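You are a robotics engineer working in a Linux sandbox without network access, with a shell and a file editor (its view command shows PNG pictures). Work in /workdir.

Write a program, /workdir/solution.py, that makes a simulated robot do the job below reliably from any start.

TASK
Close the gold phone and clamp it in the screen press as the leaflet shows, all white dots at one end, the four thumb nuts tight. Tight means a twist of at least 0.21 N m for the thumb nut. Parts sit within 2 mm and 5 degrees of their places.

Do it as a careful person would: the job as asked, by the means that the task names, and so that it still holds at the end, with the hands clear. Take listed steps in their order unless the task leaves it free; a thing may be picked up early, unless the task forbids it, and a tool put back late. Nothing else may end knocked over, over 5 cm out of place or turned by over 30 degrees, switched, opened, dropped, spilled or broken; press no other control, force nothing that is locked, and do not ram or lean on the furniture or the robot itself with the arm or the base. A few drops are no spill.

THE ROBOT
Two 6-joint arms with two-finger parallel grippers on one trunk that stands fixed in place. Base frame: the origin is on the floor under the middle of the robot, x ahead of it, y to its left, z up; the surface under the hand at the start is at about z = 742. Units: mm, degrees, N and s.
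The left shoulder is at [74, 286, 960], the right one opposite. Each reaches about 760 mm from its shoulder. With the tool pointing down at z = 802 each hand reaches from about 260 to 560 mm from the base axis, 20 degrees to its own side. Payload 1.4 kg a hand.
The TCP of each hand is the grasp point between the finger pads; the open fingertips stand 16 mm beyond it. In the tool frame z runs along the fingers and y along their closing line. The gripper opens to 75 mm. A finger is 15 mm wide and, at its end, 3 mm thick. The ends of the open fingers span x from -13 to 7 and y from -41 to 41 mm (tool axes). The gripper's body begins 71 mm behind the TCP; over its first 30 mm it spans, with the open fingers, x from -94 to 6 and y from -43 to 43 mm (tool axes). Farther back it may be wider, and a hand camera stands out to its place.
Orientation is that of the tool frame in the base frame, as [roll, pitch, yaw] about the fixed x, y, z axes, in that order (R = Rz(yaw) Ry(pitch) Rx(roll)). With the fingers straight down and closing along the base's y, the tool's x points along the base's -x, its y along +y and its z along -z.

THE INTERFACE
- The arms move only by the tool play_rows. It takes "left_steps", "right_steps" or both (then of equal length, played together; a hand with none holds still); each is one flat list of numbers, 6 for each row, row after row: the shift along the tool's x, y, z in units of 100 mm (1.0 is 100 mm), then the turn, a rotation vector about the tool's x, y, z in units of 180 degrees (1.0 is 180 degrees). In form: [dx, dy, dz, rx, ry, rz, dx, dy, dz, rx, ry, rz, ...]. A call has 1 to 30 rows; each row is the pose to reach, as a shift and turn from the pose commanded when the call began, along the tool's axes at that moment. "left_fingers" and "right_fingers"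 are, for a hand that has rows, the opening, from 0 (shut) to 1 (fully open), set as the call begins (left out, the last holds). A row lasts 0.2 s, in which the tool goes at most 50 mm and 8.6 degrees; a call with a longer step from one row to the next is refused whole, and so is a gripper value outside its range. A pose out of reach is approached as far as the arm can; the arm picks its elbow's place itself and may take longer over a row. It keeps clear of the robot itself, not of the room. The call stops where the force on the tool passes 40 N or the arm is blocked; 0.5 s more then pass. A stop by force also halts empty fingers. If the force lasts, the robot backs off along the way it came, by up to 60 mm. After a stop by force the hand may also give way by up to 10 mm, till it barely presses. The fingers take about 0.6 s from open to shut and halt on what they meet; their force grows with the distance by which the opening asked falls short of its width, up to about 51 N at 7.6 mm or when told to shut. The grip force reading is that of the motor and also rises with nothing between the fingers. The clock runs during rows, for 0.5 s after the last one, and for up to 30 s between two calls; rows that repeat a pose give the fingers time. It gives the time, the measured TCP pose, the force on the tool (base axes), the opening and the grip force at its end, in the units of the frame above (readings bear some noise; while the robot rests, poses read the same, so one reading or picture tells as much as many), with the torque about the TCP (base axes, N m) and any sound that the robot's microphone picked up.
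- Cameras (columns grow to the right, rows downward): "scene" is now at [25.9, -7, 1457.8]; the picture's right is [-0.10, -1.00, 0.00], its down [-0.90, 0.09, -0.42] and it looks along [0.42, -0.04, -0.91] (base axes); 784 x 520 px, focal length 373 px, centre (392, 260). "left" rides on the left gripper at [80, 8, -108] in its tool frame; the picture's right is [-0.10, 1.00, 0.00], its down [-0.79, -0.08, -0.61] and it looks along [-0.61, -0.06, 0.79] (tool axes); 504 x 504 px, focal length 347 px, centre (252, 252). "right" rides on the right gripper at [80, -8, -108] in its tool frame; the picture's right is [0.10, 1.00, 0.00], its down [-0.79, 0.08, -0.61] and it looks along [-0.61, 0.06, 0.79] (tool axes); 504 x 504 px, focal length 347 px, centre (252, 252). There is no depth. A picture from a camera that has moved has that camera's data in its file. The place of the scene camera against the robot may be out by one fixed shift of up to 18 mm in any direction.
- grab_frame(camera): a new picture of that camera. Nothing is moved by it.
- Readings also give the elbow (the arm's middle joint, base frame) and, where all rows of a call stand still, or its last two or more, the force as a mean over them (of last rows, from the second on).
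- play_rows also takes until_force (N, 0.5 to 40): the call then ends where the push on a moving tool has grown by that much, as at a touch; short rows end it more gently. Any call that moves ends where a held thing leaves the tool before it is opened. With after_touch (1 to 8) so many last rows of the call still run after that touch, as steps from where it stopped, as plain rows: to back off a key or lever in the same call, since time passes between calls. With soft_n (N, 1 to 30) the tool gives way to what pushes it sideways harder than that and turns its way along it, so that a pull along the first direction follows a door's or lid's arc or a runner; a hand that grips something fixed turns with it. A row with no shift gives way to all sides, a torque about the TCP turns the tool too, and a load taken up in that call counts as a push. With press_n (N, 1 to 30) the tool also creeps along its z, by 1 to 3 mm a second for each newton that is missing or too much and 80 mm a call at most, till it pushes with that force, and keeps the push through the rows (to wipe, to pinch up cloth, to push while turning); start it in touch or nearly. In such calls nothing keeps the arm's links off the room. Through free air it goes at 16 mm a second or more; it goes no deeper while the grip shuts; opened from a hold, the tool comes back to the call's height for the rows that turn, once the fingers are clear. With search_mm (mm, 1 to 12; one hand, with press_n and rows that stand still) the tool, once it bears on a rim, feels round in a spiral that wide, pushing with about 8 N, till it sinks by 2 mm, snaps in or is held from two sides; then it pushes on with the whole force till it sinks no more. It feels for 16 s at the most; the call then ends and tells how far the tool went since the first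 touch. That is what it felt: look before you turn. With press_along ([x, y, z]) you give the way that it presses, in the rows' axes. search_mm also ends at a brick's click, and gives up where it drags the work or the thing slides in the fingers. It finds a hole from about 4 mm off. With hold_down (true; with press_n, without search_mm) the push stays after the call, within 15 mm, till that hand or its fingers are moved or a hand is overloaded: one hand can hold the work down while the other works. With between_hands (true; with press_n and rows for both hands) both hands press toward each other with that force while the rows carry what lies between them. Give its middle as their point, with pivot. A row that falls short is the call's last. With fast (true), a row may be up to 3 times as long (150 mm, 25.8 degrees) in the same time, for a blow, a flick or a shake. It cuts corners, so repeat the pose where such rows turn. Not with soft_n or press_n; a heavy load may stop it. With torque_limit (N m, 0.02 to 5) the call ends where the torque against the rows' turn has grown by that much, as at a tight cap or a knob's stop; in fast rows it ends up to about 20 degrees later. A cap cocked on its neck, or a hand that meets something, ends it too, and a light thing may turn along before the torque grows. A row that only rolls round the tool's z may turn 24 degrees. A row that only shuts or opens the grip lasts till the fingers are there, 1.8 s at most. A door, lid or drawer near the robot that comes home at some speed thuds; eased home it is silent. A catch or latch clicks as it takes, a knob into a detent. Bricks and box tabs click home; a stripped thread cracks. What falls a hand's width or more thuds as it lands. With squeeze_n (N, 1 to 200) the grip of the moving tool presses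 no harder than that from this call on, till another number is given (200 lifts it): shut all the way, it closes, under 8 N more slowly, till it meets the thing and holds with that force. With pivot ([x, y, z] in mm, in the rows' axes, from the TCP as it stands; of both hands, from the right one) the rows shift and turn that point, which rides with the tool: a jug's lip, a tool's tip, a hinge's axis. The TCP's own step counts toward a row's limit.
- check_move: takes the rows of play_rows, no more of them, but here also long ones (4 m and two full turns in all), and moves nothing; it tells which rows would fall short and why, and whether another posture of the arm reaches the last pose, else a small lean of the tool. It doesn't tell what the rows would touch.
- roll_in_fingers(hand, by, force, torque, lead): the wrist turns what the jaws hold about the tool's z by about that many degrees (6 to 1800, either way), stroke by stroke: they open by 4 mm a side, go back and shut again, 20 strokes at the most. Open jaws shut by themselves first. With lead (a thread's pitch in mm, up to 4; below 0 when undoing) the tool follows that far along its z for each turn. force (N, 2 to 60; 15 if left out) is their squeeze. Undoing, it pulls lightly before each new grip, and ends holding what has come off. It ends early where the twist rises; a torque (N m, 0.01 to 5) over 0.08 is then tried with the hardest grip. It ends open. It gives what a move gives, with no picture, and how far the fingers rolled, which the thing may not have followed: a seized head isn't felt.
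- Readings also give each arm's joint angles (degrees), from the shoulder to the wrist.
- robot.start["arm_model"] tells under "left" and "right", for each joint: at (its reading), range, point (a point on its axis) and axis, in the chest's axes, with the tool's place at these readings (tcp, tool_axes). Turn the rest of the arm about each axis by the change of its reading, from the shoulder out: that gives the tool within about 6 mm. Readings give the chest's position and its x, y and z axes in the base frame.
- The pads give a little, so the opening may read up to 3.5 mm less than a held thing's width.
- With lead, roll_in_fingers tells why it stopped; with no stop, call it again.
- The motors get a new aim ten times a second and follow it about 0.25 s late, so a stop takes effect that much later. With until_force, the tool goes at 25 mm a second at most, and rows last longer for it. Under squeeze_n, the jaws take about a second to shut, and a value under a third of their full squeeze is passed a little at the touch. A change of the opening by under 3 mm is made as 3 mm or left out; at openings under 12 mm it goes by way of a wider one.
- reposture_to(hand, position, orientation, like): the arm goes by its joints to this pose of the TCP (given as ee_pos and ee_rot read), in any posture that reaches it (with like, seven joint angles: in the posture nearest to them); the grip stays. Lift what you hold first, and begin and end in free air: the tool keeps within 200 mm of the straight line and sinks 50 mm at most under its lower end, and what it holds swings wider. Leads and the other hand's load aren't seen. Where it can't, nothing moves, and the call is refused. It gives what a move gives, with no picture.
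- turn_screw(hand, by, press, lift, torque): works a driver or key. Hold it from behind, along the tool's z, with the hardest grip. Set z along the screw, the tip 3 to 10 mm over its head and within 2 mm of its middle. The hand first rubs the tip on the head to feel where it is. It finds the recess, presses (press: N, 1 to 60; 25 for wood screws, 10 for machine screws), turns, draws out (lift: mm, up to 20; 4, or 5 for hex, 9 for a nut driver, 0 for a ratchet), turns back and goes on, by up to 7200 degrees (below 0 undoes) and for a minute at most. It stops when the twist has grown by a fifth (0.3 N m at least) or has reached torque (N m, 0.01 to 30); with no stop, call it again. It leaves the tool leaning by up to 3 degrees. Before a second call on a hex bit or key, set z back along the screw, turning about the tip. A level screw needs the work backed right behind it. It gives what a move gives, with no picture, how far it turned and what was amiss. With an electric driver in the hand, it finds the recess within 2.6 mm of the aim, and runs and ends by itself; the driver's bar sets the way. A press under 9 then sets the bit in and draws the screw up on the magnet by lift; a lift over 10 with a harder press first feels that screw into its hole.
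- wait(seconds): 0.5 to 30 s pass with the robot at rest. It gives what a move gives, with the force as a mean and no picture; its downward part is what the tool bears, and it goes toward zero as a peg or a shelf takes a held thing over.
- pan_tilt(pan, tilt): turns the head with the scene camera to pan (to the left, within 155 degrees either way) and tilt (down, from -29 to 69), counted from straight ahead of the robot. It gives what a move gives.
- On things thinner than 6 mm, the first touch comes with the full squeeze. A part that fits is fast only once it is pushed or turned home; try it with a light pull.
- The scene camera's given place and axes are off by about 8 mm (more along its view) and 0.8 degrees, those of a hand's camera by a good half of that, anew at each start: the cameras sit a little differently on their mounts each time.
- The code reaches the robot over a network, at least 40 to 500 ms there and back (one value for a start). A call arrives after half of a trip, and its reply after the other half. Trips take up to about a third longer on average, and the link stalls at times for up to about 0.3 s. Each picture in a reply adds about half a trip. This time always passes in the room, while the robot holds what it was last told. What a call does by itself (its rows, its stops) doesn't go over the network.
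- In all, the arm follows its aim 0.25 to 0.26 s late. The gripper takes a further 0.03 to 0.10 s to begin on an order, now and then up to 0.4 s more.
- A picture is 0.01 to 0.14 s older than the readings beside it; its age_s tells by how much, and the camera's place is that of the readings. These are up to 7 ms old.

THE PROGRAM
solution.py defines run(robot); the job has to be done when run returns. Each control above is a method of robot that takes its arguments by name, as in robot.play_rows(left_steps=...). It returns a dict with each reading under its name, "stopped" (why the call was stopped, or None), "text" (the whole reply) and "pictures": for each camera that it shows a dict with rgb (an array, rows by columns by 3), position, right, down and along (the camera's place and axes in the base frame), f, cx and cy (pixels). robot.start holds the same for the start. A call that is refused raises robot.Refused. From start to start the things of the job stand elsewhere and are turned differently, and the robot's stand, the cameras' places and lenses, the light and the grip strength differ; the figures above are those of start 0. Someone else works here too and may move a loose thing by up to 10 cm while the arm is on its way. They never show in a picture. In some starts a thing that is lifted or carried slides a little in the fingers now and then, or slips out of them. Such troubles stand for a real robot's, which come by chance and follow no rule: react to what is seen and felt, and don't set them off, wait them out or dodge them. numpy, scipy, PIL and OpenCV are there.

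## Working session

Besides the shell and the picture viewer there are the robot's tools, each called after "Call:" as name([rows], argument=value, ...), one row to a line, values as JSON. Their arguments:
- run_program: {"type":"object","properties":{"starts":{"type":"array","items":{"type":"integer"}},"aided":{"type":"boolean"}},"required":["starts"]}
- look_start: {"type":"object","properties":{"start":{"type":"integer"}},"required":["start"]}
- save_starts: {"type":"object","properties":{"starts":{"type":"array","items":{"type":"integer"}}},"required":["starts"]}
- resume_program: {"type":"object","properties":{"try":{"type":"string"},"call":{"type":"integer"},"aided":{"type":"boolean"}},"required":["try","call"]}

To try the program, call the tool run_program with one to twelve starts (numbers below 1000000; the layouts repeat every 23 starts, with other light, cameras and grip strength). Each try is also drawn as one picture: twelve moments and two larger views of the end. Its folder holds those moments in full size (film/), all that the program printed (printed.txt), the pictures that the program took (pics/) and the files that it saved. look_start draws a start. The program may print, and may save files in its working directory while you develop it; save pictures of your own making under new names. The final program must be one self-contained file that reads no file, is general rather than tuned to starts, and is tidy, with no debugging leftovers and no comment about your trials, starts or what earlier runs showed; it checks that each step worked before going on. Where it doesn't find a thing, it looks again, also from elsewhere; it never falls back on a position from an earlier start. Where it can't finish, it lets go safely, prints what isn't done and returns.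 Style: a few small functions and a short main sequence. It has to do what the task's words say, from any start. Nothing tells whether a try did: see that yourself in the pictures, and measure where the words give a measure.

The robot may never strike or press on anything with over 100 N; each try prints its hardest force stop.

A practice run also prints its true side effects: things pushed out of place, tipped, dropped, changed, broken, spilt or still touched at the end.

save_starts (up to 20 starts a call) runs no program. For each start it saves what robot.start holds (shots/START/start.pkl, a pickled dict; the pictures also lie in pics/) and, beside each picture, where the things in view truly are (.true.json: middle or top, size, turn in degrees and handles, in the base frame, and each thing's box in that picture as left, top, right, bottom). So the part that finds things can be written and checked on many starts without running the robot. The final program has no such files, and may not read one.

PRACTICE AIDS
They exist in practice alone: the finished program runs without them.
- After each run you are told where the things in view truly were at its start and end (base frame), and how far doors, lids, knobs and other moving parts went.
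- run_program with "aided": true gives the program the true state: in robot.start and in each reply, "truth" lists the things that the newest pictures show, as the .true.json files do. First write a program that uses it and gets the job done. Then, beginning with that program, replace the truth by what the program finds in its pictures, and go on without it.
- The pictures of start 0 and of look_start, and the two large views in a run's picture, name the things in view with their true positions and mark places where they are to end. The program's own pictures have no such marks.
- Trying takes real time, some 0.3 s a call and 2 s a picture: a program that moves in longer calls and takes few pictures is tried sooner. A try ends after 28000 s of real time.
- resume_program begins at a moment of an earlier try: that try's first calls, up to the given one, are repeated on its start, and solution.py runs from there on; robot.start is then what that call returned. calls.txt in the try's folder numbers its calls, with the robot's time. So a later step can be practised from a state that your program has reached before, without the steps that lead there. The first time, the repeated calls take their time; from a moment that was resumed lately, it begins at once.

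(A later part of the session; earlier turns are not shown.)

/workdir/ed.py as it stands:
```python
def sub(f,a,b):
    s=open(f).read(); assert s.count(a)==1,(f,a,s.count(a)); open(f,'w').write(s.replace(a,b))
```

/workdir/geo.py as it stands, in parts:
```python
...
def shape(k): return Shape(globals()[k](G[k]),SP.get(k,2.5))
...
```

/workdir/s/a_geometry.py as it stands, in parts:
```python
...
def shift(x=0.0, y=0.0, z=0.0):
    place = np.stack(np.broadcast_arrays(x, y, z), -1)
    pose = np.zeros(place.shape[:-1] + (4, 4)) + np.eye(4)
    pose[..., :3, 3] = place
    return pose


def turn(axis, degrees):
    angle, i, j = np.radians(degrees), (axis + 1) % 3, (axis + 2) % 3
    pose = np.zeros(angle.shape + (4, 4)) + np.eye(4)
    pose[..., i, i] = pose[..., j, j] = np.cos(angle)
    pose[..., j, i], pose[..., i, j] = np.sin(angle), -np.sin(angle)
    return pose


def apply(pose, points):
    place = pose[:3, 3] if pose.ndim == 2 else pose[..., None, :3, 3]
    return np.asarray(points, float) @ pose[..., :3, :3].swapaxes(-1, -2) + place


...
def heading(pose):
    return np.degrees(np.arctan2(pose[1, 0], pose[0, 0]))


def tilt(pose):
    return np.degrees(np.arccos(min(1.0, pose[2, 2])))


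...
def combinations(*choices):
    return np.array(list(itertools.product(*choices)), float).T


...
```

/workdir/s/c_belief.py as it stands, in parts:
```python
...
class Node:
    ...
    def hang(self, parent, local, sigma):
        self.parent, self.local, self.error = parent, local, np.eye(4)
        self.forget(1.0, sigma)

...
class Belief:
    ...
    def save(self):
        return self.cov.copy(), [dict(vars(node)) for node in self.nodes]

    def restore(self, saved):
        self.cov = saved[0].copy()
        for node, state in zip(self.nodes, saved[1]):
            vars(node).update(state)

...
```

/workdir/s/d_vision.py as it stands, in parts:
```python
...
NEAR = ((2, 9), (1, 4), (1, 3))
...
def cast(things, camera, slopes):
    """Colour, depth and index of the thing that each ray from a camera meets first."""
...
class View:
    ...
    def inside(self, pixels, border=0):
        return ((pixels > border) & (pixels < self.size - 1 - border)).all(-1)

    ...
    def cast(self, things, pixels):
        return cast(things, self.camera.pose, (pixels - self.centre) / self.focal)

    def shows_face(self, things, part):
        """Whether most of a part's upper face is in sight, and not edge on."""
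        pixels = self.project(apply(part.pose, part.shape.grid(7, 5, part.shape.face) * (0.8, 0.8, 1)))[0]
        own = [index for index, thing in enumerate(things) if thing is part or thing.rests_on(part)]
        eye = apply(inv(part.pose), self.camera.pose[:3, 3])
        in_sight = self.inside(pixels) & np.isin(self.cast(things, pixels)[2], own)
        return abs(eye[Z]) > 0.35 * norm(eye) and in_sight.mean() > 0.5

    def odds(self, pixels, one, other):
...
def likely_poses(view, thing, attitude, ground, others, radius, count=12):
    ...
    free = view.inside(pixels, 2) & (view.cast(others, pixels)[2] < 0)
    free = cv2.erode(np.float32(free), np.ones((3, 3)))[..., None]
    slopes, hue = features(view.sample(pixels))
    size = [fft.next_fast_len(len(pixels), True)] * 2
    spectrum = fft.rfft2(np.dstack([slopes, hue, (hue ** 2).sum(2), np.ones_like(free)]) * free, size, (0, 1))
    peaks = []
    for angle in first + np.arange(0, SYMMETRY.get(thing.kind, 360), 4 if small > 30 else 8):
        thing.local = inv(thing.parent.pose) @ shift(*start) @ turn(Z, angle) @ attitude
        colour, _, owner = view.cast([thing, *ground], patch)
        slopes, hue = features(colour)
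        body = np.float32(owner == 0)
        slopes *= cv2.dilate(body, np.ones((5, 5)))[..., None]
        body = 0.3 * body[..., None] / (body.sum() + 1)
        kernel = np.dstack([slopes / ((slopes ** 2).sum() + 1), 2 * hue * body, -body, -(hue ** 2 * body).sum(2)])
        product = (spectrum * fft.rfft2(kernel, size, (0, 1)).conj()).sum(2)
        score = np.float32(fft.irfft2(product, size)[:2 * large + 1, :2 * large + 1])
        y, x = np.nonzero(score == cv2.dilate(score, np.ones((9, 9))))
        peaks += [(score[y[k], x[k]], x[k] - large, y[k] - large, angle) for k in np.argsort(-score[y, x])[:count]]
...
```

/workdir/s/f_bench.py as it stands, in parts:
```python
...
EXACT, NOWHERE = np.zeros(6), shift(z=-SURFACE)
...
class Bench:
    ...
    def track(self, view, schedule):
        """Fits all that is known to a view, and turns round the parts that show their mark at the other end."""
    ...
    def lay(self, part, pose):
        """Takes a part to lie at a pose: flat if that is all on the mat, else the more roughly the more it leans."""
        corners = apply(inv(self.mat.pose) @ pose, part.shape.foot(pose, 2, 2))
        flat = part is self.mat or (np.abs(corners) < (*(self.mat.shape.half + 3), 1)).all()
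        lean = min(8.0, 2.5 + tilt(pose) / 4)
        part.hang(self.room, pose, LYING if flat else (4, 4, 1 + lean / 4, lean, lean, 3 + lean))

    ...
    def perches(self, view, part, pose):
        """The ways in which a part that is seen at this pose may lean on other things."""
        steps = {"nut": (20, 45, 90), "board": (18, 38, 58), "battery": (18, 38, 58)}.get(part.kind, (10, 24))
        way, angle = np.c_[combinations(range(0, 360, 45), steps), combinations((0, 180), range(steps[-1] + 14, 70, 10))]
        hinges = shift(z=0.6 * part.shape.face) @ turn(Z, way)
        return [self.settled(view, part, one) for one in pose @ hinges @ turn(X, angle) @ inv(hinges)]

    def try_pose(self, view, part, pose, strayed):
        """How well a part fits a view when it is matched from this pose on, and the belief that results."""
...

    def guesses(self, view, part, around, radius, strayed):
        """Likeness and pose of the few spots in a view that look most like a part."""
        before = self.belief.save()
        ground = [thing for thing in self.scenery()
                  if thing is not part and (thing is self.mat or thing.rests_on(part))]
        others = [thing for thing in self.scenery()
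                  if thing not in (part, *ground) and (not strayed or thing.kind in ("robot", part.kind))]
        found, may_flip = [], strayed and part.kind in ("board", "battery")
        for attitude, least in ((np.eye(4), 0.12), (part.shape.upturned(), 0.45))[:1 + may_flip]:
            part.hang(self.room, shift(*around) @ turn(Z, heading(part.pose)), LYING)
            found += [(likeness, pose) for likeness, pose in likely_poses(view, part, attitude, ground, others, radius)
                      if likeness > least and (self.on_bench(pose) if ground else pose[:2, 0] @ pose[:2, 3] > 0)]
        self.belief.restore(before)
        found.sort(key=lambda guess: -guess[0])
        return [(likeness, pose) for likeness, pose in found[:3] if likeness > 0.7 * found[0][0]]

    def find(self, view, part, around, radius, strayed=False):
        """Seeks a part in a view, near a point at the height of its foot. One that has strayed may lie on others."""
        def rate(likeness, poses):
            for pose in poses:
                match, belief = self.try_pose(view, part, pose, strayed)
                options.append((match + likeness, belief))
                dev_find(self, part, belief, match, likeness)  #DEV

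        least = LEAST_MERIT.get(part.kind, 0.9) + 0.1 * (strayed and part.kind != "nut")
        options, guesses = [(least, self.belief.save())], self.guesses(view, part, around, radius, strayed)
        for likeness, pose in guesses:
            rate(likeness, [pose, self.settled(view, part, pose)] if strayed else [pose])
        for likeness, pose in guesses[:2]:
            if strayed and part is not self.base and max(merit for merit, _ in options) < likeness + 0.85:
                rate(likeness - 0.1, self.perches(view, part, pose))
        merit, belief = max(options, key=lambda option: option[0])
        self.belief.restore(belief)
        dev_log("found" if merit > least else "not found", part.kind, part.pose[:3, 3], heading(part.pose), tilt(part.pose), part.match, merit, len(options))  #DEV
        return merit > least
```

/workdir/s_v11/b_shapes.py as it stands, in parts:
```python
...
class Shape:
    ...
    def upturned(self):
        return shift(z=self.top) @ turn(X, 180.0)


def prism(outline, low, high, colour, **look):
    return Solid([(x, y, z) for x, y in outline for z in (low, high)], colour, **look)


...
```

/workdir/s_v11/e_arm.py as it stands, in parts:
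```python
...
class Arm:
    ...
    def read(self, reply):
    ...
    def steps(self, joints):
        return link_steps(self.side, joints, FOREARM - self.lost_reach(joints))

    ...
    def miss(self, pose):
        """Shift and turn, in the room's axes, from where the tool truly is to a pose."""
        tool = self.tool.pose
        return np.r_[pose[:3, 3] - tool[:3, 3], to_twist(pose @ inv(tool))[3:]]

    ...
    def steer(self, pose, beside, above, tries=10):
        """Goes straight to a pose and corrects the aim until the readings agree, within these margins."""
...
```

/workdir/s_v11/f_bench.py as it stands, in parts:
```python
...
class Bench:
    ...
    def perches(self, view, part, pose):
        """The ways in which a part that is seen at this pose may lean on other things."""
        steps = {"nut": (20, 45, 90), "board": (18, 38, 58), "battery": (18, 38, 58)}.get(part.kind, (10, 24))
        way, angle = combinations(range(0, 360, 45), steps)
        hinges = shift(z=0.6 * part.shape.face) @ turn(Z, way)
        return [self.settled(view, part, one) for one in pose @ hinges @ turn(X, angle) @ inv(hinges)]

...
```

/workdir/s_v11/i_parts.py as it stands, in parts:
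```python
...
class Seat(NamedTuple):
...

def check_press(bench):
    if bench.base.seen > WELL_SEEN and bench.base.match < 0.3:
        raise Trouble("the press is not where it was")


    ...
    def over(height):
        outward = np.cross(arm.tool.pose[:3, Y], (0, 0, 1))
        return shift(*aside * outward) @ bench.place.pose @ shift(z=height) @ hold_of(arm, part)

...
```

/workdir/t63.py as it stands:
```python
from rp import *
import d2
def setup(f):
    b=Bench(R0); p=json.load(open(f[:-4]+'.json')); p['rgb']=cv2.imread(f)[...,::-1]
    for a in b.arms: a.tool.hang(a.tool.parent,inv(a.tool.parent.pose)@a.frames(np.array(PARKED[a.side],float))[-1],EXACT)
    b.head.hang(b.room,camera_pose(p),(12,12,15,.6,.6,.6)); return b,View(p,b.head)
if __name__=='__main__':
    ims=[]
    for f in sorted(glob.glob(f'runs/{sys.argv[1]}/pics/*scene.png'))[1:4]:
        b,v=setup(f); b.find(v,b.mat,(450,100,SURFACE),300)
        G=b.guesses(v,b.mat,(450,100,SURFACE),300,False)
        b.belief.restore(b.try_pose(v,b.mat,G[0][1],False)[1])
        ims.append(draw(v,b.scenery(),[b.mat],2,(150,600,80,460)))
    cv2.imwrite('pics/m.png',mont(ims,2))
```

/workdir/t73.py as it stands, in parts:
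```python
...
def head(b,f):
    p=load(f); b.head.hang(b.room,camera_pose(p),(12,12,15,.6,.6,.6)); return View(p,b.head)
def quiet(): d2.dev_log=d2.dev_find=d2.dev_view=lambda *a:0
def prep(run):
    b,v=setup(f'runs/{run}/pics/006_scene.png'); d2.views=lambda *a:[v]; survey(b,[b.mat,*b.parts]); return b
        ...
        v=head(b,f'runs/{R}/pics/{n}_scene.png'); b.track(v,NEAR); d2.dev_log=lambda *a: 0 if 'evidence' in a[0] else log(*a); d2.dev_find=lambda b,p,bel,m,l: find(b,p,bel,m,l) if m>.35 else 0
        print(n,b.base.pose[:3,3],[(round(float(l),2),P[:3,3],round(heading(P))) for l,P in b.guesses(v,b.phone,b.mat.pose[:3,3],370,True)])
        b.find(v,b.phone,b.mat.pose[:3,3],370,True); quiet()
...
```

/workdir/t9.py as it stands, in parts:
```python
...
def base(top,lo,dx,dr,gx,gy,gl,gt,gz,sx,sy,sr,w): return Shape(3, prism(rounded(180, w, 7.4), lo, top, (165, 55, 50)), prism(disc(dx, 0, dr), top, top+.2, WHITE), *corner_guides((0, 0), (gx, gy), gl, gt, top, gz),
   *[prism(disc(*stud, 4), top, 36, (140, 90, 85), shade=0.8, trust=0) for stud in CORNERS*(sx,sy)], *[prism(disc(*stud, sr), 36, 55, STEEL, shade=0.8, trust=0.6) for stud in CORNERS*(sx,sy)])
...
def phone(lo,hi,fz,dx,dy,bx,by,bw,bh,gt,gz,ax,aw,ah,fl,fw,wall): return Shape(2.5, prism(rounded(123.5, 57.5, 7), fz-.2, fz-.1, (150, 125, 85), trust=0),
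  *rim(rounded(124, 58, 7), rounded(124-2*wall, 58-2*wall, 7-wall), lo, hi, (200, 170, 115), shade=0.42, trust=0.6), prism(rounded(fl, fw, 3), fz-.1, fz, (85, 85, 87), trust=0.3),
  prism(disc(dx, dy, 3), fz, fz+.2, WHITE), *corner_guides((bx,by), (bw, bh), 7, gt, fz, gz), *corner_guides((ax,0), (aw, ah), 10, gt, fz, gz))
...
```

View /workdir/pics/m.png

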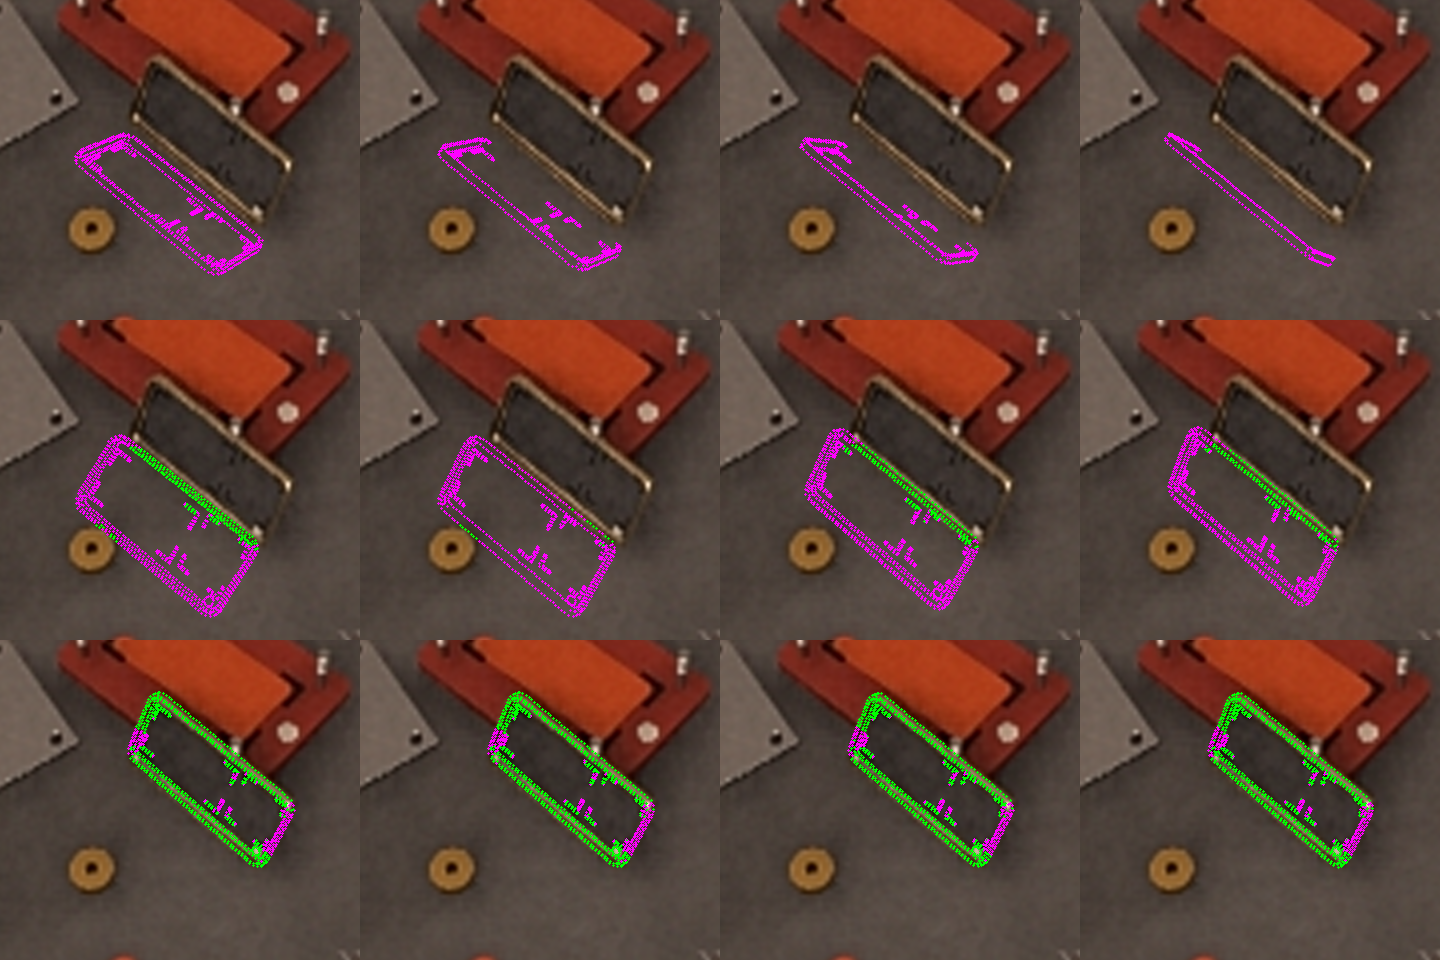

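```bash
cd /workdir && python3 - <<'E'
from ed import sub
sub('s/f_bench.py','''        way, angle = np.c_[combinations(range(0, 360, 45), steps), combinations((0, 180), range(steps[-1] + 14, 70, 10))]
''','''        way, angle = combinations(range(0, 360, 45), steps)
''')
sub('s/b_shapes.py','''        return shift(z=self.top) @ turn(X, 180.0)
''','''        return shift(z=self.top) @ turn(X, 180.0)

    def propped(self, angle):
        """Its attitude when it stands aslant on a long edge."""
        return shift(z=self.half[Y] * abs(np.sin(np.radians(angle)))) @ turn(X, angle)
''')
sub('s/f_bench.py','''    def guesses(self, view, part, around, radius, strayed):
        """Likeness and pose of the few spots in a view that look most like a part."""
''','''    def guesses(self, view, part, around, radius, strayed, attitudes):
        """Likeness and pose of the few spots in a view that look most like a part. Each attitude has its least."""
''')
sub('s/f_bench.py','''        before = self.belief.save()
        ground = [''','''        before, found = self.belief.save(), []
        ground = [''')
sub('s/f_bench.py','''        found, may_flip = [], strayed and part.kind in ("board", "battery")
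        for attitude, least in ((np.eye(4), 0.12), (part.shape.upturned(), 0.45))[:1 + may_flip]:
''','''        for attitude, least in attitudes:
''')
sub('s/f_bench.py','''        options, guesses = [(least, self.belief.save())], self.guesses(view, part, around, radius, strayed)
''','''        may_flip = strayed and part.kind in ("board", "battery")
        flat = [(np.eye(4), 0.12), (part.shape.upturned(), 0.45)][:1 + may_flip]
        options, guesses = [(least, self.belief.save())], self.guesses(view, part, around, radius, strayed, flat)
''')
sub('s/f_bench.py','''        merit, belief = max(options, key=lambda option: option[0])
''','''        if strayed and part.kind in ("pad", "phone", "screen") and max(merit for merit, _ in options) == least:
            aslant = [(part.shape.propped(angle), 0.2) for angle in (-55.0, 55.0)]
            for likeness, pose in self.guesses(view, part, around, radius, strayed, aslant):
                rate(likeness - 0.1, [pose])
        merit, belief = max(options, key=lambda option: option[0])
''')
sub('s/d_vision.py','''        colour, _, owner = view.cast([thing, *ground], patch)
''','''        if 30 < tilt(attitude) < 150 and view.facing(thing) < 0.5:
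            continue
        colour, _, owner = view.cast([thing, *ground], patch)
''')
sub('s/d_vision.py','''    def shows_face(self, things, part):''','''    def facing(self, part):
        """1 where a part is seen from straight above, 0 where it is seen edge on."""
        eye = apply(inv(part.pose), self.camera.pose[:3, 3])
        return eye[Z] / norm(eye)

    def shows_face(self, things, part):''')
sub('s/d_vision.py','''        eye = apply(inv(part.pose), self.camera.pose[:3, 3])
        in_sight = self.inside(pixels) & np.isin(self.cast(things, pixels)[2], own)
        return abs(eye[Z]) > 0.35 * norm(eye) and in_sight.mean() > 0.5
''','''        in_sight = self.inside(pixels) & np.isin(self.cast(things, pixels)[2], own)
        return abs(self.facing(part)) > 0.35 and in_sight.mean() > 0.5
''')
s=open('t73.py').read()
s=s.replace("b.guesses(v,b.phone,b.mat.pose[:3,3],370,True)","b.guesses(v,b.phone,b.mat.pose[:3,3],370,True,[(b.phone.shape.propped(a),.1) for a in (-55.,55.)])")
open('t73.py','w').write(s)
E
time python3 t73.py; cat s/g_plan.py | sed -n 1,330p
```

```text
127 [494.34 143.34 742.  ] [(0.22, array([405.54, 119.78, 765.55]), 60), (0.18, array([407.23, 119.78, 765.55]), -120)]
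  find phone [407.49 119.12 767.18] 57.78 60.22 0.74 89.04 0.12310978
found phone [407.49 119.12 767.18] 57.78 60.22 0.74 0.86 38
130 [494.4  143.35 742.  ] [(0.22, array([405.58, 119.78, 765.55]), 60), (0.18, array([407.27, 119.78, 765.55]), -120)]
  find phone [407.62 119.07 767.26] 57.90 59.17 0.76 89.53 0.12228208
found phone [407.62 119.07 767.26] 57.90 59.17 0.76 0.88 38
133 [494.42 143.32 742.  ] [(0.21, array([405.59, 119.74, 765.55]), 60), (0.16, array([407.27, 119.74, 765.55]), -124)]
  find phone [407.37 119.32 766.4 ] 58.07 60.65 0.73 91.28 0.1119212
not found phone [528.83 123.21 766.15] 59.55 0.02 0.02 0.85 38


# ---------------------------------------------------------------- planning

FINGER_BALLS = np.array([(4, 1, 13, 3), (-3, 1, 13, 3), (3, 2, 3, 4), (-9, 2, 3, 4), (1, 4, -10, 6), (-19, 4, -10, 6),
                         (-2, 8, -28, 10), (-32, 10, -28, 11), (-5, 12, -50, 15), (-40, 12, -50, 15),
                         (-78, 5, -55, 17)], float)
HAND_BALLS = np.array([*[(x, y, -80, 23) for x in (-12, -76) for y in (-27, 27)], (-44, 0, -115, 36),
                       (88, 0, -120, 24), (45, 0, -100, 15)], float)
ARM_BALLS = {3: np.array([(-30, 0, z, 45) for z in (60, 130, 200)], float),
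             4: np.array([(0, 0, 0, 50), (0, 0, 74, 42), (-62, 0, 74, 45), (-50, 0, 25, 40)], float)}
TIP_HEIGHT = {"screen": -0.7, "plate": 8.0, "nut": 4.0}
ROUND_WIDTH = {"plate": 27.5, "nut": 28.0}
DECK_SPACE = ((-200, -440, 800), (160, 440, 900))
WALL, LIFT, TIPPING_HEIGHT, MOST_FOLD, DETOUR, AWKWARD = -319.0, 32.0, 52.0, 204.0, 1.5, 3.0


def block(pose, low, high):
    """An obstacle box, as the pose that maps the room into it and its half size."""
    low, high = np.array(low, float), np.array(high, float)
    return inv(pose @ shift(*(low + high) / 2)), (high - low) / 2


def balls(frames, opening, load=None):
    """Centres and radii of the balls that cover an arm and the part in its hand."""
    hand = [(FINGER_BALLS + (0, opening / 2, 0, 0)) * (1, way, 1, 1) for way in (1, -1)] + [HAND_BALLS]
    if load:
        hand.append(np.c_[apply(inv(load.parent.pose) @ load.pose, load.shape.grid(5, 3, 2)), np.full(15, 3)])
    groups = {**ARM_BALLS, 7: np.vstack(hand)}
    return (np.concatenate([apply(frames[link], group[:, :3]) for link, group in groups.items()], -2),
            np.concatenate([group[:, 3] for group in groups.values()]))


def in_phone(bench, part):
    offset = apply(inv(bench.phone.pose), part.pose[:3, 3])
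    return part.kind in ("board", "battery") and (np.abs(offset) < (60, 27, 6)).all()


def part_blocks(bench, skip, roomy):
    """The press and the loose parts. `roomy` fills the space between the studs."""
    base = bench.base.pose
    blocks = [block(base, (-90, -61, 0), (90, 61, STUD_TOP if roomy else 8)),
              *[block(base @ shift(*stud), (-4, -4, 0), (4, 4, STUD_TOP - 8)) for stud in STUDS],
              *[block(base @ shift(*corner * (57, 24)), (-10, -10, 0), (10, 10, GUIDE_TOP)) for corner in CORNERS
                if skip and skip.kind in ("pad", "phone")]]
    blocks += [block(bench.rails.pose, rail.corners.min(0), rail.corners.max(0)) for rail in bench.rails.shape.solids]
    if skip and in_phone(bench, skip):
        blocks += [block(bench.phone.pose @ turn(Z, angle), low, (80, 45, 6))
                   for angle in (0.0, 180.0) for low in ((63.7, -45, 0), (-80, 30.7, 0))]
    for part in bench.parts[1:]:
        if part is not skip and (part.parent is bench.room or part.kind in ROUND_WIDTH):
            corners = np.vstack([solid.corners for solid in part.shape.solids])
            bodies = [solid.corners for solid in part.shape.solids[:2]] if part.kind == "plate" else [corners]
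            blocks += [block(part.pose, body.min(0) - (0, 0, 10), body.max(0) - (0, 0, 2.5)) for body in bodies]
    return blocks


def obstacles(bench, arm, skip=None, roomy=False):
    """Bench, wall, leaflet, the robot's deck and shoulder, the other arm and the parts."""
    mat, other = bench.mat.pose, arm.other
    centres, radii = balls(other.frames(np.array(PARKED[other.side])), FULL_OPENING)
    return [block(mat, (-205, -330, -99), (500, 900, -7)), block(mat, (-205, 300, -9), (200, 900, 25)),
            block(mat, (-900, -600, -99), (900, WALL, 900)),
            block(mat @ shift(x=180) @ turn(Y, 27), (0, -330, 0), (200, 900, 300)),
            block(np.eye(4), *DECK_SPACE), block(shift(*SHOULDER[arm.side]), (-50, -50, -60), (50, 50, 100)),
            block(np.eye(4), (centres - radii[:, None]).min(0), (centres + radii[:, None]).max(0)),
            *part_blocks(bench, skip, roomy)]


def clearance(blocks, centres, radii):
    least = np.full(centres.shape[:-2], np.inf)
    for into, half in blocks:
        beyond = np.abs(apply(into, centres)) - half
        distance = norm(np.maximum(beyond, 0), axis=-1) + np.minimum(beyond.max(-1), 0)
        least = np.minimum(least, (distance - radii).min(-1))
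    return least


def elbow_room(arm, blocks, joints, opening, load=None):
    """An arm's clearance. The robot itself keeps off its deck by the bare readings, so these count too."""
    as_read = clearance([block(np.eye(4), *DECK_SPACE)], *balls(chained(link_steps(arm.side, joints)), opening))
    return np.minimum(clearance(blocks, *balls(arm.frames(joints), opening, load)), as_read - 5)


def strain(arm, blocks, poses, opening, wanted_gap=6.0):
    """How awkward each tool pose is; infinite where the arm cannot be there."""
    joints = arm.solve(poses, 3)
    margin = np.minimum(joints - JOINT_LOW, JOINT_HIGH - joints)
    cost = (np.maximum(0, 1 - margin / (8, 8, 8, 8, 30, 8)) ** 2).sum(-1) + (joints[..., 4] / 70) ** 2
    cost += (np.maximum(0, 55 - joints[..., 2]) / 45) ** 2 + (arm.lost_reach(joints) / 5) ** 2
    gap, possible = np.full(cost.shape, -1.0), (margin > 0).all(-1)
    gap[possible] = elbow_room(arm, blocks, joints[possible], opening)
    return np.where(gap > 0, cost + 2 * np.maximum(0, 1 - gap / wanted_gap) ** 2, np.inf)


def raised(arm, pose, height):
    """Joint angles over a pose; where the arm is too short for that, it swings up from the shoulder."""
    joints = arm.solve(shift(z=height) @ pose)
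    if (joints > JOINT_LOW - 1).all() and (joints < JOINT_HIGH + 1).all():
        return joints
    reach = norm(pose[:2, 3] - SHOULDER[arm.side][:2]) - CRANK
    return arm.solve(pose) - (0, np.degrees(height / reach), 0, 0, 0, 0)


def vantage(bench, arm, pose):
    """Joint angles, on the way to a pose, at which the hand's camera has a good view of what is there."""
    azimuth, lean, distance, short = combinations(range(0, 360, 20), range(-12, 37, 12),
                                                  (70, 100, 135, 170), (0, 50, 100))
    poses = shift(*pose[:3, 3]) @ turn(Z, azimuth) @ turn(Y, 180 - lean) @ shift(short, 0, -distance)
    over_deck = np.maximum(0, 230 - (poses @ arm.camera.local)[:, 0, 3])
    cost = (strain(arm, obstacles(bench, arm, roomy=True), poses, arm.opening, 30) + over_deck / 30 + short / 70
            + np.abs(lean) / 50 + np.abs(distance - 100) / 200 + norm(poses[:, :3, 1] - pose[:3, 1], axis=1) / 2)
    dev_log("vantage", cost.min(), azimuth[cost.argmin()], lean[cost.argmin()], distance[cost.argmin()], short[cost.argmin()])  #DEV
    return arm.solve(poses[cost.argmin()]) if np.isfinite(cost.min()) else raised(arm, pose, LIFT)


def route(bench, arm, goal, load=None, wanted_gap=22.0):
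    """Joint angles that lead to a goal, with the hand lifted and drawn in as far as the obstacles need."""
    share = np.linspace(0, 1, 25)
    rise, fold, ramp, delay = combinations((0, 3, 6, 10, 15, 22, 32, 45), (0, 0.7, 1.3, 1.9), (0.17, 0.5), (0, 0.15))
    ahead = np.clip((share - delay[:, None]) / (1 - 2 * delay[:, None]), 0, 1)
    bulge = np.minimum(1, np.minimum(share, 1 - share) / ramp[:, None]) * rise[:, None]
    lift = np.outer(fold, (0, 0, 1, -1, 0, 0)) + (0, -1, 0, 1, 0, 0)
    paths = arm.joints + ahead[..., None] * (goal - arm.joints) + bulge[..., None] * lift[:, None]
    paths = np.clip(paths, JOINT_LOW - 2, JOINT_HIGH + 1)
    paths[..., 3] = np.minimum(paths[..., 3], MOST_FOLD - paths[..., 2])
    gap = elbow_room(arm, obstacles(bench, arm, load, roomy=True), paths, arm.opening, load)
    steps = norm(np.diff(balls(arm.frames(paths), arm.opening, load)[0], axis=1), axis=-1).max(-1)
    cost = (steps * (1 + 30 * np.maximum(0, 1 - np.minimum(gap[:, 1:], gap[:, :-1]) / wanted_gap) ** 2)).sum(1)
    best = cost.argmin()
    dev_log("route", rise[best], fold[best], gap[best].min(), gap[best, [0, -1]])  #DEV
    if gap[best].min() < min(0, gap[best, 0], gap[best, -1]) - 2:
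        raise Trouble(f"the {arm.side} arm has no free way")
    bends = norm(np.diff(paths[best], 2, axis=0), axis=1) > 1e-6
    return [*paths[best, 1:-1][bends], goal]


def leaning_holds(offset, height, azimuth, lean):
    """Tool poses whose lowest fingertip corner is at a height, leaning away from the camera."""
    tip = np.where(lean > 0, 7, -5) * np.sin(np.radians(lean))
    return shift(offset, 0, height + tip) @ turn(Z, azimuth) @ turn(Y, 180.0 - lean) @ shift(z=-16)


def holds_on(part):
    """Tool poses, in a part's frame, that hold it across its width, and how poor a hold each one is."""
    step = {"nut": 15, "plate": 30, "board": 90}.get(part.kind, 180)
    spare = part.shape.half[0] - 14
    offsets = np.linspace(-spare, spare, 7) if step == 180 else (0,)
    offset, azimuth, lean = combinations(offsets, np.arange(0, 360, step), np.arange(-24, 49, 8))
    on_stack = part.kind in ("pad", "phone", "screen") and part.pose[2, 3] > SURFACE + 19
    height = TIP_HEIGHT.get(part.kind, 0.0) + 2.4 * on_stack
    blind = np.cos(np.radians(azimuth)) ** 2 * (part.kind == "plate")
    return leaning_holds(offset, height, azimuth, lean), (offset / 50) ** 2 + ((lean - 4) / 30) ** 2 + blind


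def width_in(part, hold):
    """A part's width between the fingers."""
    across = np.abs(hold[:3, Y]).argmax()
    return part.shape.top if across == Z else ROUND_WIDTH.get(part.kind) or 2 * part.shape.half[across]


def turns_of(part, pose):
    """Holds on a toppled part, its pose over a spot once the hand has swung, and how little each one helps."""
    nut = part.kind == "nut"
    swings = [(8, 8), (40, 40), *([(48, -32), (-32, 48)] if nut else [(48, -60)])]
    azimuth, before, after = np.array([(azimuth, *swing) for azimuth in range(0, 360, 10) for swing in swings], float).T
    points, middle = part.shape.samples[:, :3], pose @ shift(z=0.6 * part.shape.top)
    tips = max(apply(pose, points)[:, Z].min(), middle[Z, 3] - part.shape.top / 2)
    holds = inv(pose) @ levelled(middle, tips) @ leaning_holds(0.0, 0.0, azimuth, before)
    ends = leaning_holds(0.0, 0.0, 0.0, after) @ inv(holds)
    ends = shift(z=np.where(after < -40, TIPPING_HEIGHT, -apply(ends, points)[..., Z].min(1))) @ ends
    closing = np.abs(holds[:, :3, Y])
    squareness = np.maximum(closing.max(1), nut * norm(closing[:, :2], axis=1))
    return holds, ends, 600 * (1 - squareness) - 30 * ends[:, Z, Z] + [width_in(part, hold) / 8 for hold in holds]


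def free_spots(bench, part, count=90):
    """Poses on the mat with room round the part."""
    x, y, angle = combinations(np.arange(-160, 161, 16), np.arange(-260, 261, 20), np.arange(0, 360, 15))
    spots = shift(x, y, 0) @ turn(Z, angle)
    outline = part.shape.grid(9, 5, 1)
    spots = bench.mat.pose @ spots[(np.abs(apply(spots, outline))[..., :2] < bench.mat.shape.half - 4).all((1, 2))]
    spots = np.random.default_rng(len(spots)).permutation(spots)[:5000]
    gap = clearance(part_blocks(bench, part, roomy=True), apply(spots, outline), 0)
    return spots[np.argsort(-np.minimum(gap, 22), kind="stable")[:min(count, (gap > 8).sum())]]


def spot_for(bench, arm, part, release, next_hold):
    """The free spot, if any, at which a part is most easily let go and taken again."""
    spots, opening = free_spots(bench, part, 600), width_in(part, np.eye(4)) + 14
    poses = spots[:, None] @ [release, shift(z=LIFT) @ release, next_hold]
    costs = strain(arm, obstacles(bench, arm, part, roomy=True), poses, opening, 25)
    cost = np.minimum(costs, (np.inf, np.inf, 10)).sum(1)
    return spots[cost.argmin()] if np.isfinite(cost).any() else None


def efforts(bench, part, poses, spare):
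    """How awkward it is to hold a part, by pose, arm and hold, with the fingers open by `spare` more than it needs."""
    holds, poor = holds_on(part)
    width = max(width_in(part, hold) for hold in holds)
    return np.stack([strain(arm, obstacles(bench, arm, part), poses[:, None] @ holds, width + spare)
                     for arm in bench.arms], 1) + poor / 2


def least_effort(bench, part):
    return efforts(bench, part, part.pose[None], 10).min()


def plan_transfer(bench, part, parent, places, tried):
    """Arm, hold, parent and place for the next move of a part: one of its places, or a spot for a better hold."""
    holds, taking = holds_on(part)[0], efforts(bench, part, part.pose[None], 10)
    for arm, hold in tried:
        taking[0, bench.arms.index(arm)] += 0.2 * (norm((holds - hold)[:, :3, :3], axis=(1, 2)) < 0.7)
    placing = efforts(bench, part, parent.pose @ places, 4) * (1 if part.kind == "nut" else 3)
    stops, costs = places, taking + placing
    if costs.min() > taking.min() + placing.min() + DETOUR or not np.isfinite(costs.min()):
        spots = free_spots(bench, part)
        there = efforts(bench, part, spots, 14)
        onward = np.minimum((there + placing.min(0)).min((1, 2)), there.min((1, 2)) + placing.min() + 3 * DETOUR)
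        stops, costs = np.vstack([stops, spots]), np.vstack([costs, taking + there + onward[:, None, None] + DETOUR])
    if not np.isfinite(costs.min()):
        raise Trouble(f"the {part.kind} cannot be brought to its place")
    stop, arm, hold = np.unravel_index(costs.argmin(), costs.shape)
    dev_log("plan", part.kind, bench.arms[arm].side, "direct" if stop < len(places) else "via", "off %.0f az %.0f lean %.0f" % (holds[hold][0, 3], heading(holds[hold]), 180 - tilt(holds[hold])), taking.min(), placing.min(), costs.min(), bench.arms[arm].solve(part.pose @ holds[hold]).round(), bench.arms[arm].solve((parent.pose if stop < len(places) else np.eye(4)) @ stops[stop] @ holds[hold]).round())  #DEV
    return bench.arms[arm], holds[hold], parent if stop < len(places) else bench.room, stops[stop]


def plan_turn(bench, part):
    """Arm, hold, tool pose over the spot, and spot for the next move of a toppled part, if there is one."""
    holds, ends, poor = turns_of(part, part.pose)
    opening = width_in(part, np.eye(4)) + 12
    cost = np.array([strain(arm, obstacles(bench, arm, part), part.pose @ holds, opening) + poor for arm in bench.arms])
    for side, k in zip(*np.unravel_index(cost.argsort(None)[:(cost < 55).sum()], cost.shape)):
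        arm, release, (later, _, useless) = bench.arms[side], ends[k] @ holds[k], turns_of(part, ends[k])
        spot = spot_for(bench, arm, part, release, ends[k] @ later[useless.argmin()] if tilt(ends[k]) > 78 else release)
        if spot is not None:
            dev_log("turn up", arm.side, tilt(part.pose), 180 - tilt(part.pose @ holds[k]), tilt(ends[k]), cost[side, k] - poor[k], poor[k])  #DEV
            return arm, holds[k], release, spot
    return None


def pushes_on(part):
    """Points just outside a part's outline, the shifts of a fingertip from there, and where each leaves the part."""
    side, along, slant, length, gap = combinations(range(0, 360, 90), (-0.7, 0, 0.7), range(-40, 41, 20),
                                                   (25, 45), (12, 20))
    outward, sideways = np.moveaxis(turn(Z, side)[:, :3, :2], -1, 0)
    level = levelled(part.pose, apply(part.pose, part.shape.foot(part.pose, 2, 2))[:, Z].mean() - 2)
    points = apply(level, (outward + along[:, None] * sideways) * (*part.shape.half, 0))
    ways = -(level @ turn(Z, side + slant))[:, :3, 0]
    levers, moves = points - level[:3, 3], ways * length[:, None]
    spin = np.cross(levers, moves)[:, 2] / ((levers ** 2).sum(1) + 0.35 * (part.shape.half ** 2).sum())
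    ends = shift(*(points + moves).T) @ turn(Z, np.degrees(spin)) @ shift(*-points.T) @ part.pose
    return points - gap[:, None] * ways, moves + (gap[:, None] - 2) * ways, ends


def pointing(bearing):
    """Poses of the shut hand, leaning out along about this bearing, with its lowest corner at the origin."""
    azimuth, lean, roll = combinations(range(-24, 25, 12), (15, 35, 47, 54, 61), (-90, -65, -40, 0, 40, 65, 90))
    hands = turn(Z, bearing + azimuth) @ turn(Y, 180 - lean) @ turn(Z, roll)
    tips = apply(hands, combinations((7, -5), (2, -2), (16,)).T)
    return shift(*-tips[np.arange(len(tips)), tips[..., 2].argmin(1)].T) @ hands


def poor_slide(hands, move):
    """How badly each hand pushes: one that trails far rides up on the part; one that leads far, or steeply, digs in."""
    ahead = hands[:, :3, Z] @ move / norm(move)
    return 2 * np.minimum(0, ahead) ** 2 + 4 * (ahead > np.where(hands[:, Z, Z] < -0.72, -0.1, 0.55))


def remoteness(bench, part, poses):
    """How awkward a part is to hold at each pose, how far it is from easy reach and how near the wall."""
    reach = np.min([norm(poses[:, :3, 3] - shoulder, axis=1) for shoulder in SHOULDER.values()], 0)
    by_wall = np.maximum(0, WALL + 80 - (inv(bench.mat.pose) @ poses)[:, Y, 3])
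    return np.minimum(efforts(bench, part, poses, 10).min((1, 2)), 6) + np.abs(reach - 450) / 15 + by_wall / 30


def plan_push(bench, part):
    """The cost of the best push that makes a part easier to hold, and its arm, start in the part's frame and shift."""
    starts, moves, ends = pushes_on(part)
    gains = remoteness(bench, part, part.pose[None]) - remoteness(bench, part, ends)
    room = clearance(obstacles(bench, bench.arms[0], part), apply(ends, part.shape.grid(9, 5, 1)), 0)
    crowded, least, plan = np.maximum(0, 4 - room), np.inf, None
    for arm in bench.arms:
        before, after = obstacles(bench, arm), obstacles(bench, arm, part)
        for k in np.flatnonzero((gains > 0.3) & [bench.on_bench(end, margin=20) for end in ends]):
            hands = shift(*starts[k]) @ pointing(bearing_of(arm.side, starts[k]))
            in_vain = sum(norm(start - starts[k]) < 15 for start in bench.vain_pushes)
            cost = (strain(arm, before, hands, 0) + strain(arm, after, shift(*moves[k]) @ hands, 0)
                    + poor_slide(hands, moves[k]) + crowded[k] / 3 + 2 * in_vain - gains[k])
            if cost.min() < least:
                least, plan = cost.min(), (arm, inv(part.pose) @ hands[cost.argmin()], moves[k])
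                note = (arm.side, least, gains[k], crowded[k], apply(inv(part.pose), starts[k]), moves[k], heading(ends[k]), 180 - tilt(hands[cost.argmin()]), arm.solve(hands[cost.argmin()]).round())  #DEV
    dev_log("push", part.kind, *(note if plan else ["none"]))  #DEV
    return least, plan


def plan_drag(bench, part):
    """Arm, start and shift with which the fingertips on top of a part draw it away from the phone's rim."""
    starts = leaning_holds(0.0, part.shape.top - 1.5, *combinations(range(0, 360, 30), (0, 16, 32)))
    cost = np.array([strain(arm, obstacles(bench, arm, part), part.pose @ starts, 0) for arm in bench.arms])
    arm, start = np.unravel_index(cost.argmin(), cost.shape)
    x, y, _ = np.clip(apply(inv(bench.phone.pose), part.pose[:3, 3]), -15, 15)
    return bench.arms[arm], starts[start], bench.phone.pose[:3, :2] @ (-x, -y)


def in_the_way(bench, part, push_cost):
    """The nearest loose part, if any, without which this one could be held, or pushed much more easily."""
    loose = [other for other in bench.parts[1:] if other is not part and other.parent is bench.room]
    for other in sorted(loose, key=lambda other: norm(other.pose[:3, 3] - part.pose[:3, 3]))[:3]:
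        saved = bench.belief.save()
        other.hang(bench.room, NOWHERE, EXACT)
        helps = least_effort(bench, part) < AWKWARD or plan_push(bench, part)[0] < push_cost - DETOUR
        bench.belief.restore(saved)
        if helps:
            return other
    return None
real	0m37.433s
user	0m51.230s
sys	0m0.476s
```

```bash
cd /workdir && python3 - <<'E'
from ed import sub
sub('s/f_bench.py','''            aslant = [(part.shape.propped(angle), 0.2) for angle in (-55.0, 55.0)]
            for likeness, pose in self.guesses(view, part, around, radius, strayed, aslant):
                rate(likeness - 0.1, [pose])
''','''            aslant = [(part.shape.propped(angle), 0.15) for angle in (-50.0, 50.0)]
            for likeness, pose in self.guesses(view, part, around, radius, strayed, aslant):
                rate(min(likeness, 0.2), [pose])
''')
sub('s/i_parts.py','''        check_press(bench)
        arm.steer(over(seat.guides + 4), 2.5, 2.5)''','''        check_press(bench)
        if norm(arm.miss(over(0))[3:]) > 30:
            break
        arm.steer(over(seat.guides + 4), 2.5, 2.5)''')
E
export OPENBLAS_NUM_THREADS=1; python3 t73.py | grep found; cat runs/058_start144/printed.txt; grep -v "s play_rows$\|s grab_frame$" runs/058_start144/calls.txt | head -30; python3 pv.py 058_start144 6 0.55 18 54
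```

```text
not found phone [528.84 123.22 766.15] 59.55 0.02 0.02 0.85 38
not found phone [528.83 123.22 766.16] 59.55 0.02 0.03 0.85 40
not found phone [528.83 123.21 766.15] 59.55 0.02 0.02 0.85 38
3 7.4 s pan_tilt
4 8.8 s wait
107 183.7 s wait
124 214.3 s wait
175 302.8 s wait
179 309.9 s wait
180 311.0 s reposture_to
185 318.9 s wait
224 396.3 s pan_tilt
225 397.7 s wait
245 448.1 s pan_tilt
246 449.5 s wait
263 498.0 s pan_tilt
264 499.4 s wait
303 574.0 s wait
305 576.0 s wait
307 578.0 s wait
309 580.0 s wait
311 582.0 s wait
363 678.8 s pan_tilt
364 680.1 s wait
567 1089.9 s wait
635 1242.0 s wait
```

View /workdir/pics/m.png

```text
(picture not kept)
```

```bash
cd /workdir && cat > t74.py <<'E'
from t73 import *
quiet()
R='058_start148'; b=prep(R); b.parts[2].hang(b.base,shift(z=16.5),EXACT)
b.lay(b.phone,b.base.pose@shift(0,-40,24)); ims=[]; s1=b.belief.save()
for n in (127,133):
  b.belief.restore(s1); v=head(b,f'runs/{R}/pics/{n}_scene.png'); b.track(v,NEAR); s0=b.belief.save()
  for a in (40.,45.,50.,55.,60.,65.,70.):
    b.belief.restore(s0); t=time.time()
    G=b.guesses(v,b.phone,b.mat.pose[:3,3],370,True,[(b.phone.shape.propped(x),.1) for x in (-a,a)]); t=time.time()-t; out=[]
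    for l,P in G:
        b.belief.restore(s0); m,bel=b.try_pose(v,b.phone,P,True); b.belief.restore(bel); p=b.phone
        out.append('%.2f %s %d -> m %.2f tilt %d'%(l,P[:2,3].round(),heading(P),m,tilt(p.pose)))
    print(a,'%.1fs'%t,' | '.join(out))
E
OPENBLAS_NUM_THREADS=1 python3 t74.py
```

```text
40.0 2.4s 0.19 [330. 372.] 43 -> m 0.00 tilt 40 | 0.16 [305. 347.] 43 -> m 0.00 tilt 39 | 0.15 [335. 377.] -136 -> m 0.00 tilt 40
45.0 2.1s 0.19 [328. 372.] 43 -> m 0.00 tilt 45 | 0.16 [332. 374.] -136 -> m 0.00 tilt 45 | 0.16 [303. 347.] 43 -> m 0.00 tilt 45
50.0 2.0s 0.17 [326. 372.] 43 -> m 0.00 tilt 50 | 0.15 [330. 374.] -136 -> m 0.00 tilt 50 | 0.15 [293. 338.] 43 -> m 0.00 tilt 50
55.0 1.8s 0.22 [406. 120.] 59 -> m 0.74 tilt 60 | 0.18 [407. 120.] -120 -> m 0.70 tilt 59
60.0 1.7s 0.37 [406. 120.] 59 -> m 0.74 tilt 60 | 0.32 [406. 118.] -120 -> m 0.70 tilt 60
65.0 1.6s 0.48 [406. 120.] 59 -> m 0.74 tilt 61 | 0.44 [406. 120.] -120 -> m 0.70 tilt 60
70.0 1.3s 0.44 [406. 120.] 59 -> m 0.74 tilt 60 | 0.41 [406. 120.] -120 -> m 0.70 tilt 60
40.0 2.3s 0.18 [330. 374.] 43 -> m 0.00 tilt 40 | 0.15 [320. 377.] 43 -> m 0.00 tilt 39 | 0.15 [333. 375.] -136 -> m 0.00 tilt 40
45.0 2.1s 0.17 [328. 372.] 43 -> m 0.00 tilt 45 | 0.15 [303. 347.] 43 -> m 0.00 tilt 45 | 0.15 [332. 375.] -132 -> m 0.00 tilt 45
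50.0 2.0s 0.16 [328. 374.] 43 -> m 0.00 tilt 50 | 0.14 [295. 340.] 43 -> m 0.00 tilt 50 | 0.14 [278. 323.] 43 -> m 0.00 tilt 50
55.0 1.8s 0.21 [406. 120.] 59 -> m 0.73 tilt 60 | 0.16 [407. 120.] -124 -> m 0.69 tilt 60
60.0 1.6s 0.37 [406. 120.] 59 -> m 0.73 tilt 60 | 0.31 [406. 120.] -120 -> m 0.69 tilt 60
65.0 1.5s 0.48 [406. 120.] 59 -> m 0.73 tilt 60 | 0.43 [406. 120.] -120 -> m 0.69 tilt 60
70.0 1.3s 0.43 [406. 120.] 59 -> m 0.73 tilt 61 | 0.41 [406. 120.] -120 -> m 0.69 tilt 61
```

```bash
cd /workdir && python3 - <<'E'
from ed import sub
sub('s/f_bench.py','''        if strayed and part.kind in ("pad", "phone", "screen") and max(merit for merit, _ in options) == least:
            aslant = [(part.shape.propped(angle), 0.15) for angle in (-50.0, 50.0)]
''','''        may_prop = strayed and part.kind in ("pad", "phone", "screen") and view.camera is self.head
        if may_prop and max(merit for merit, _ in options) == least:
            aslant = [(part.shape.propped(angle), 0.2) for angle in np.outer((1, -1), (35.0, 47, 59, 71)).ravel()]
''')
E
export OPENBLAS_NUM_THREADS=1; python3 t73.py | grep found; python3 build.py; cat limit.txt
```

```text
found phone [405.99 118.85 769.9 ] 57.55 61.24 0.74 0.94 40
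found phone [406.23 118.79 770.22] 57.47 60.09 0.77 0.97 40
found phone [406.92 119.19 767.3 ] 58.03 60.61 0.73 0.93 40
3000
```

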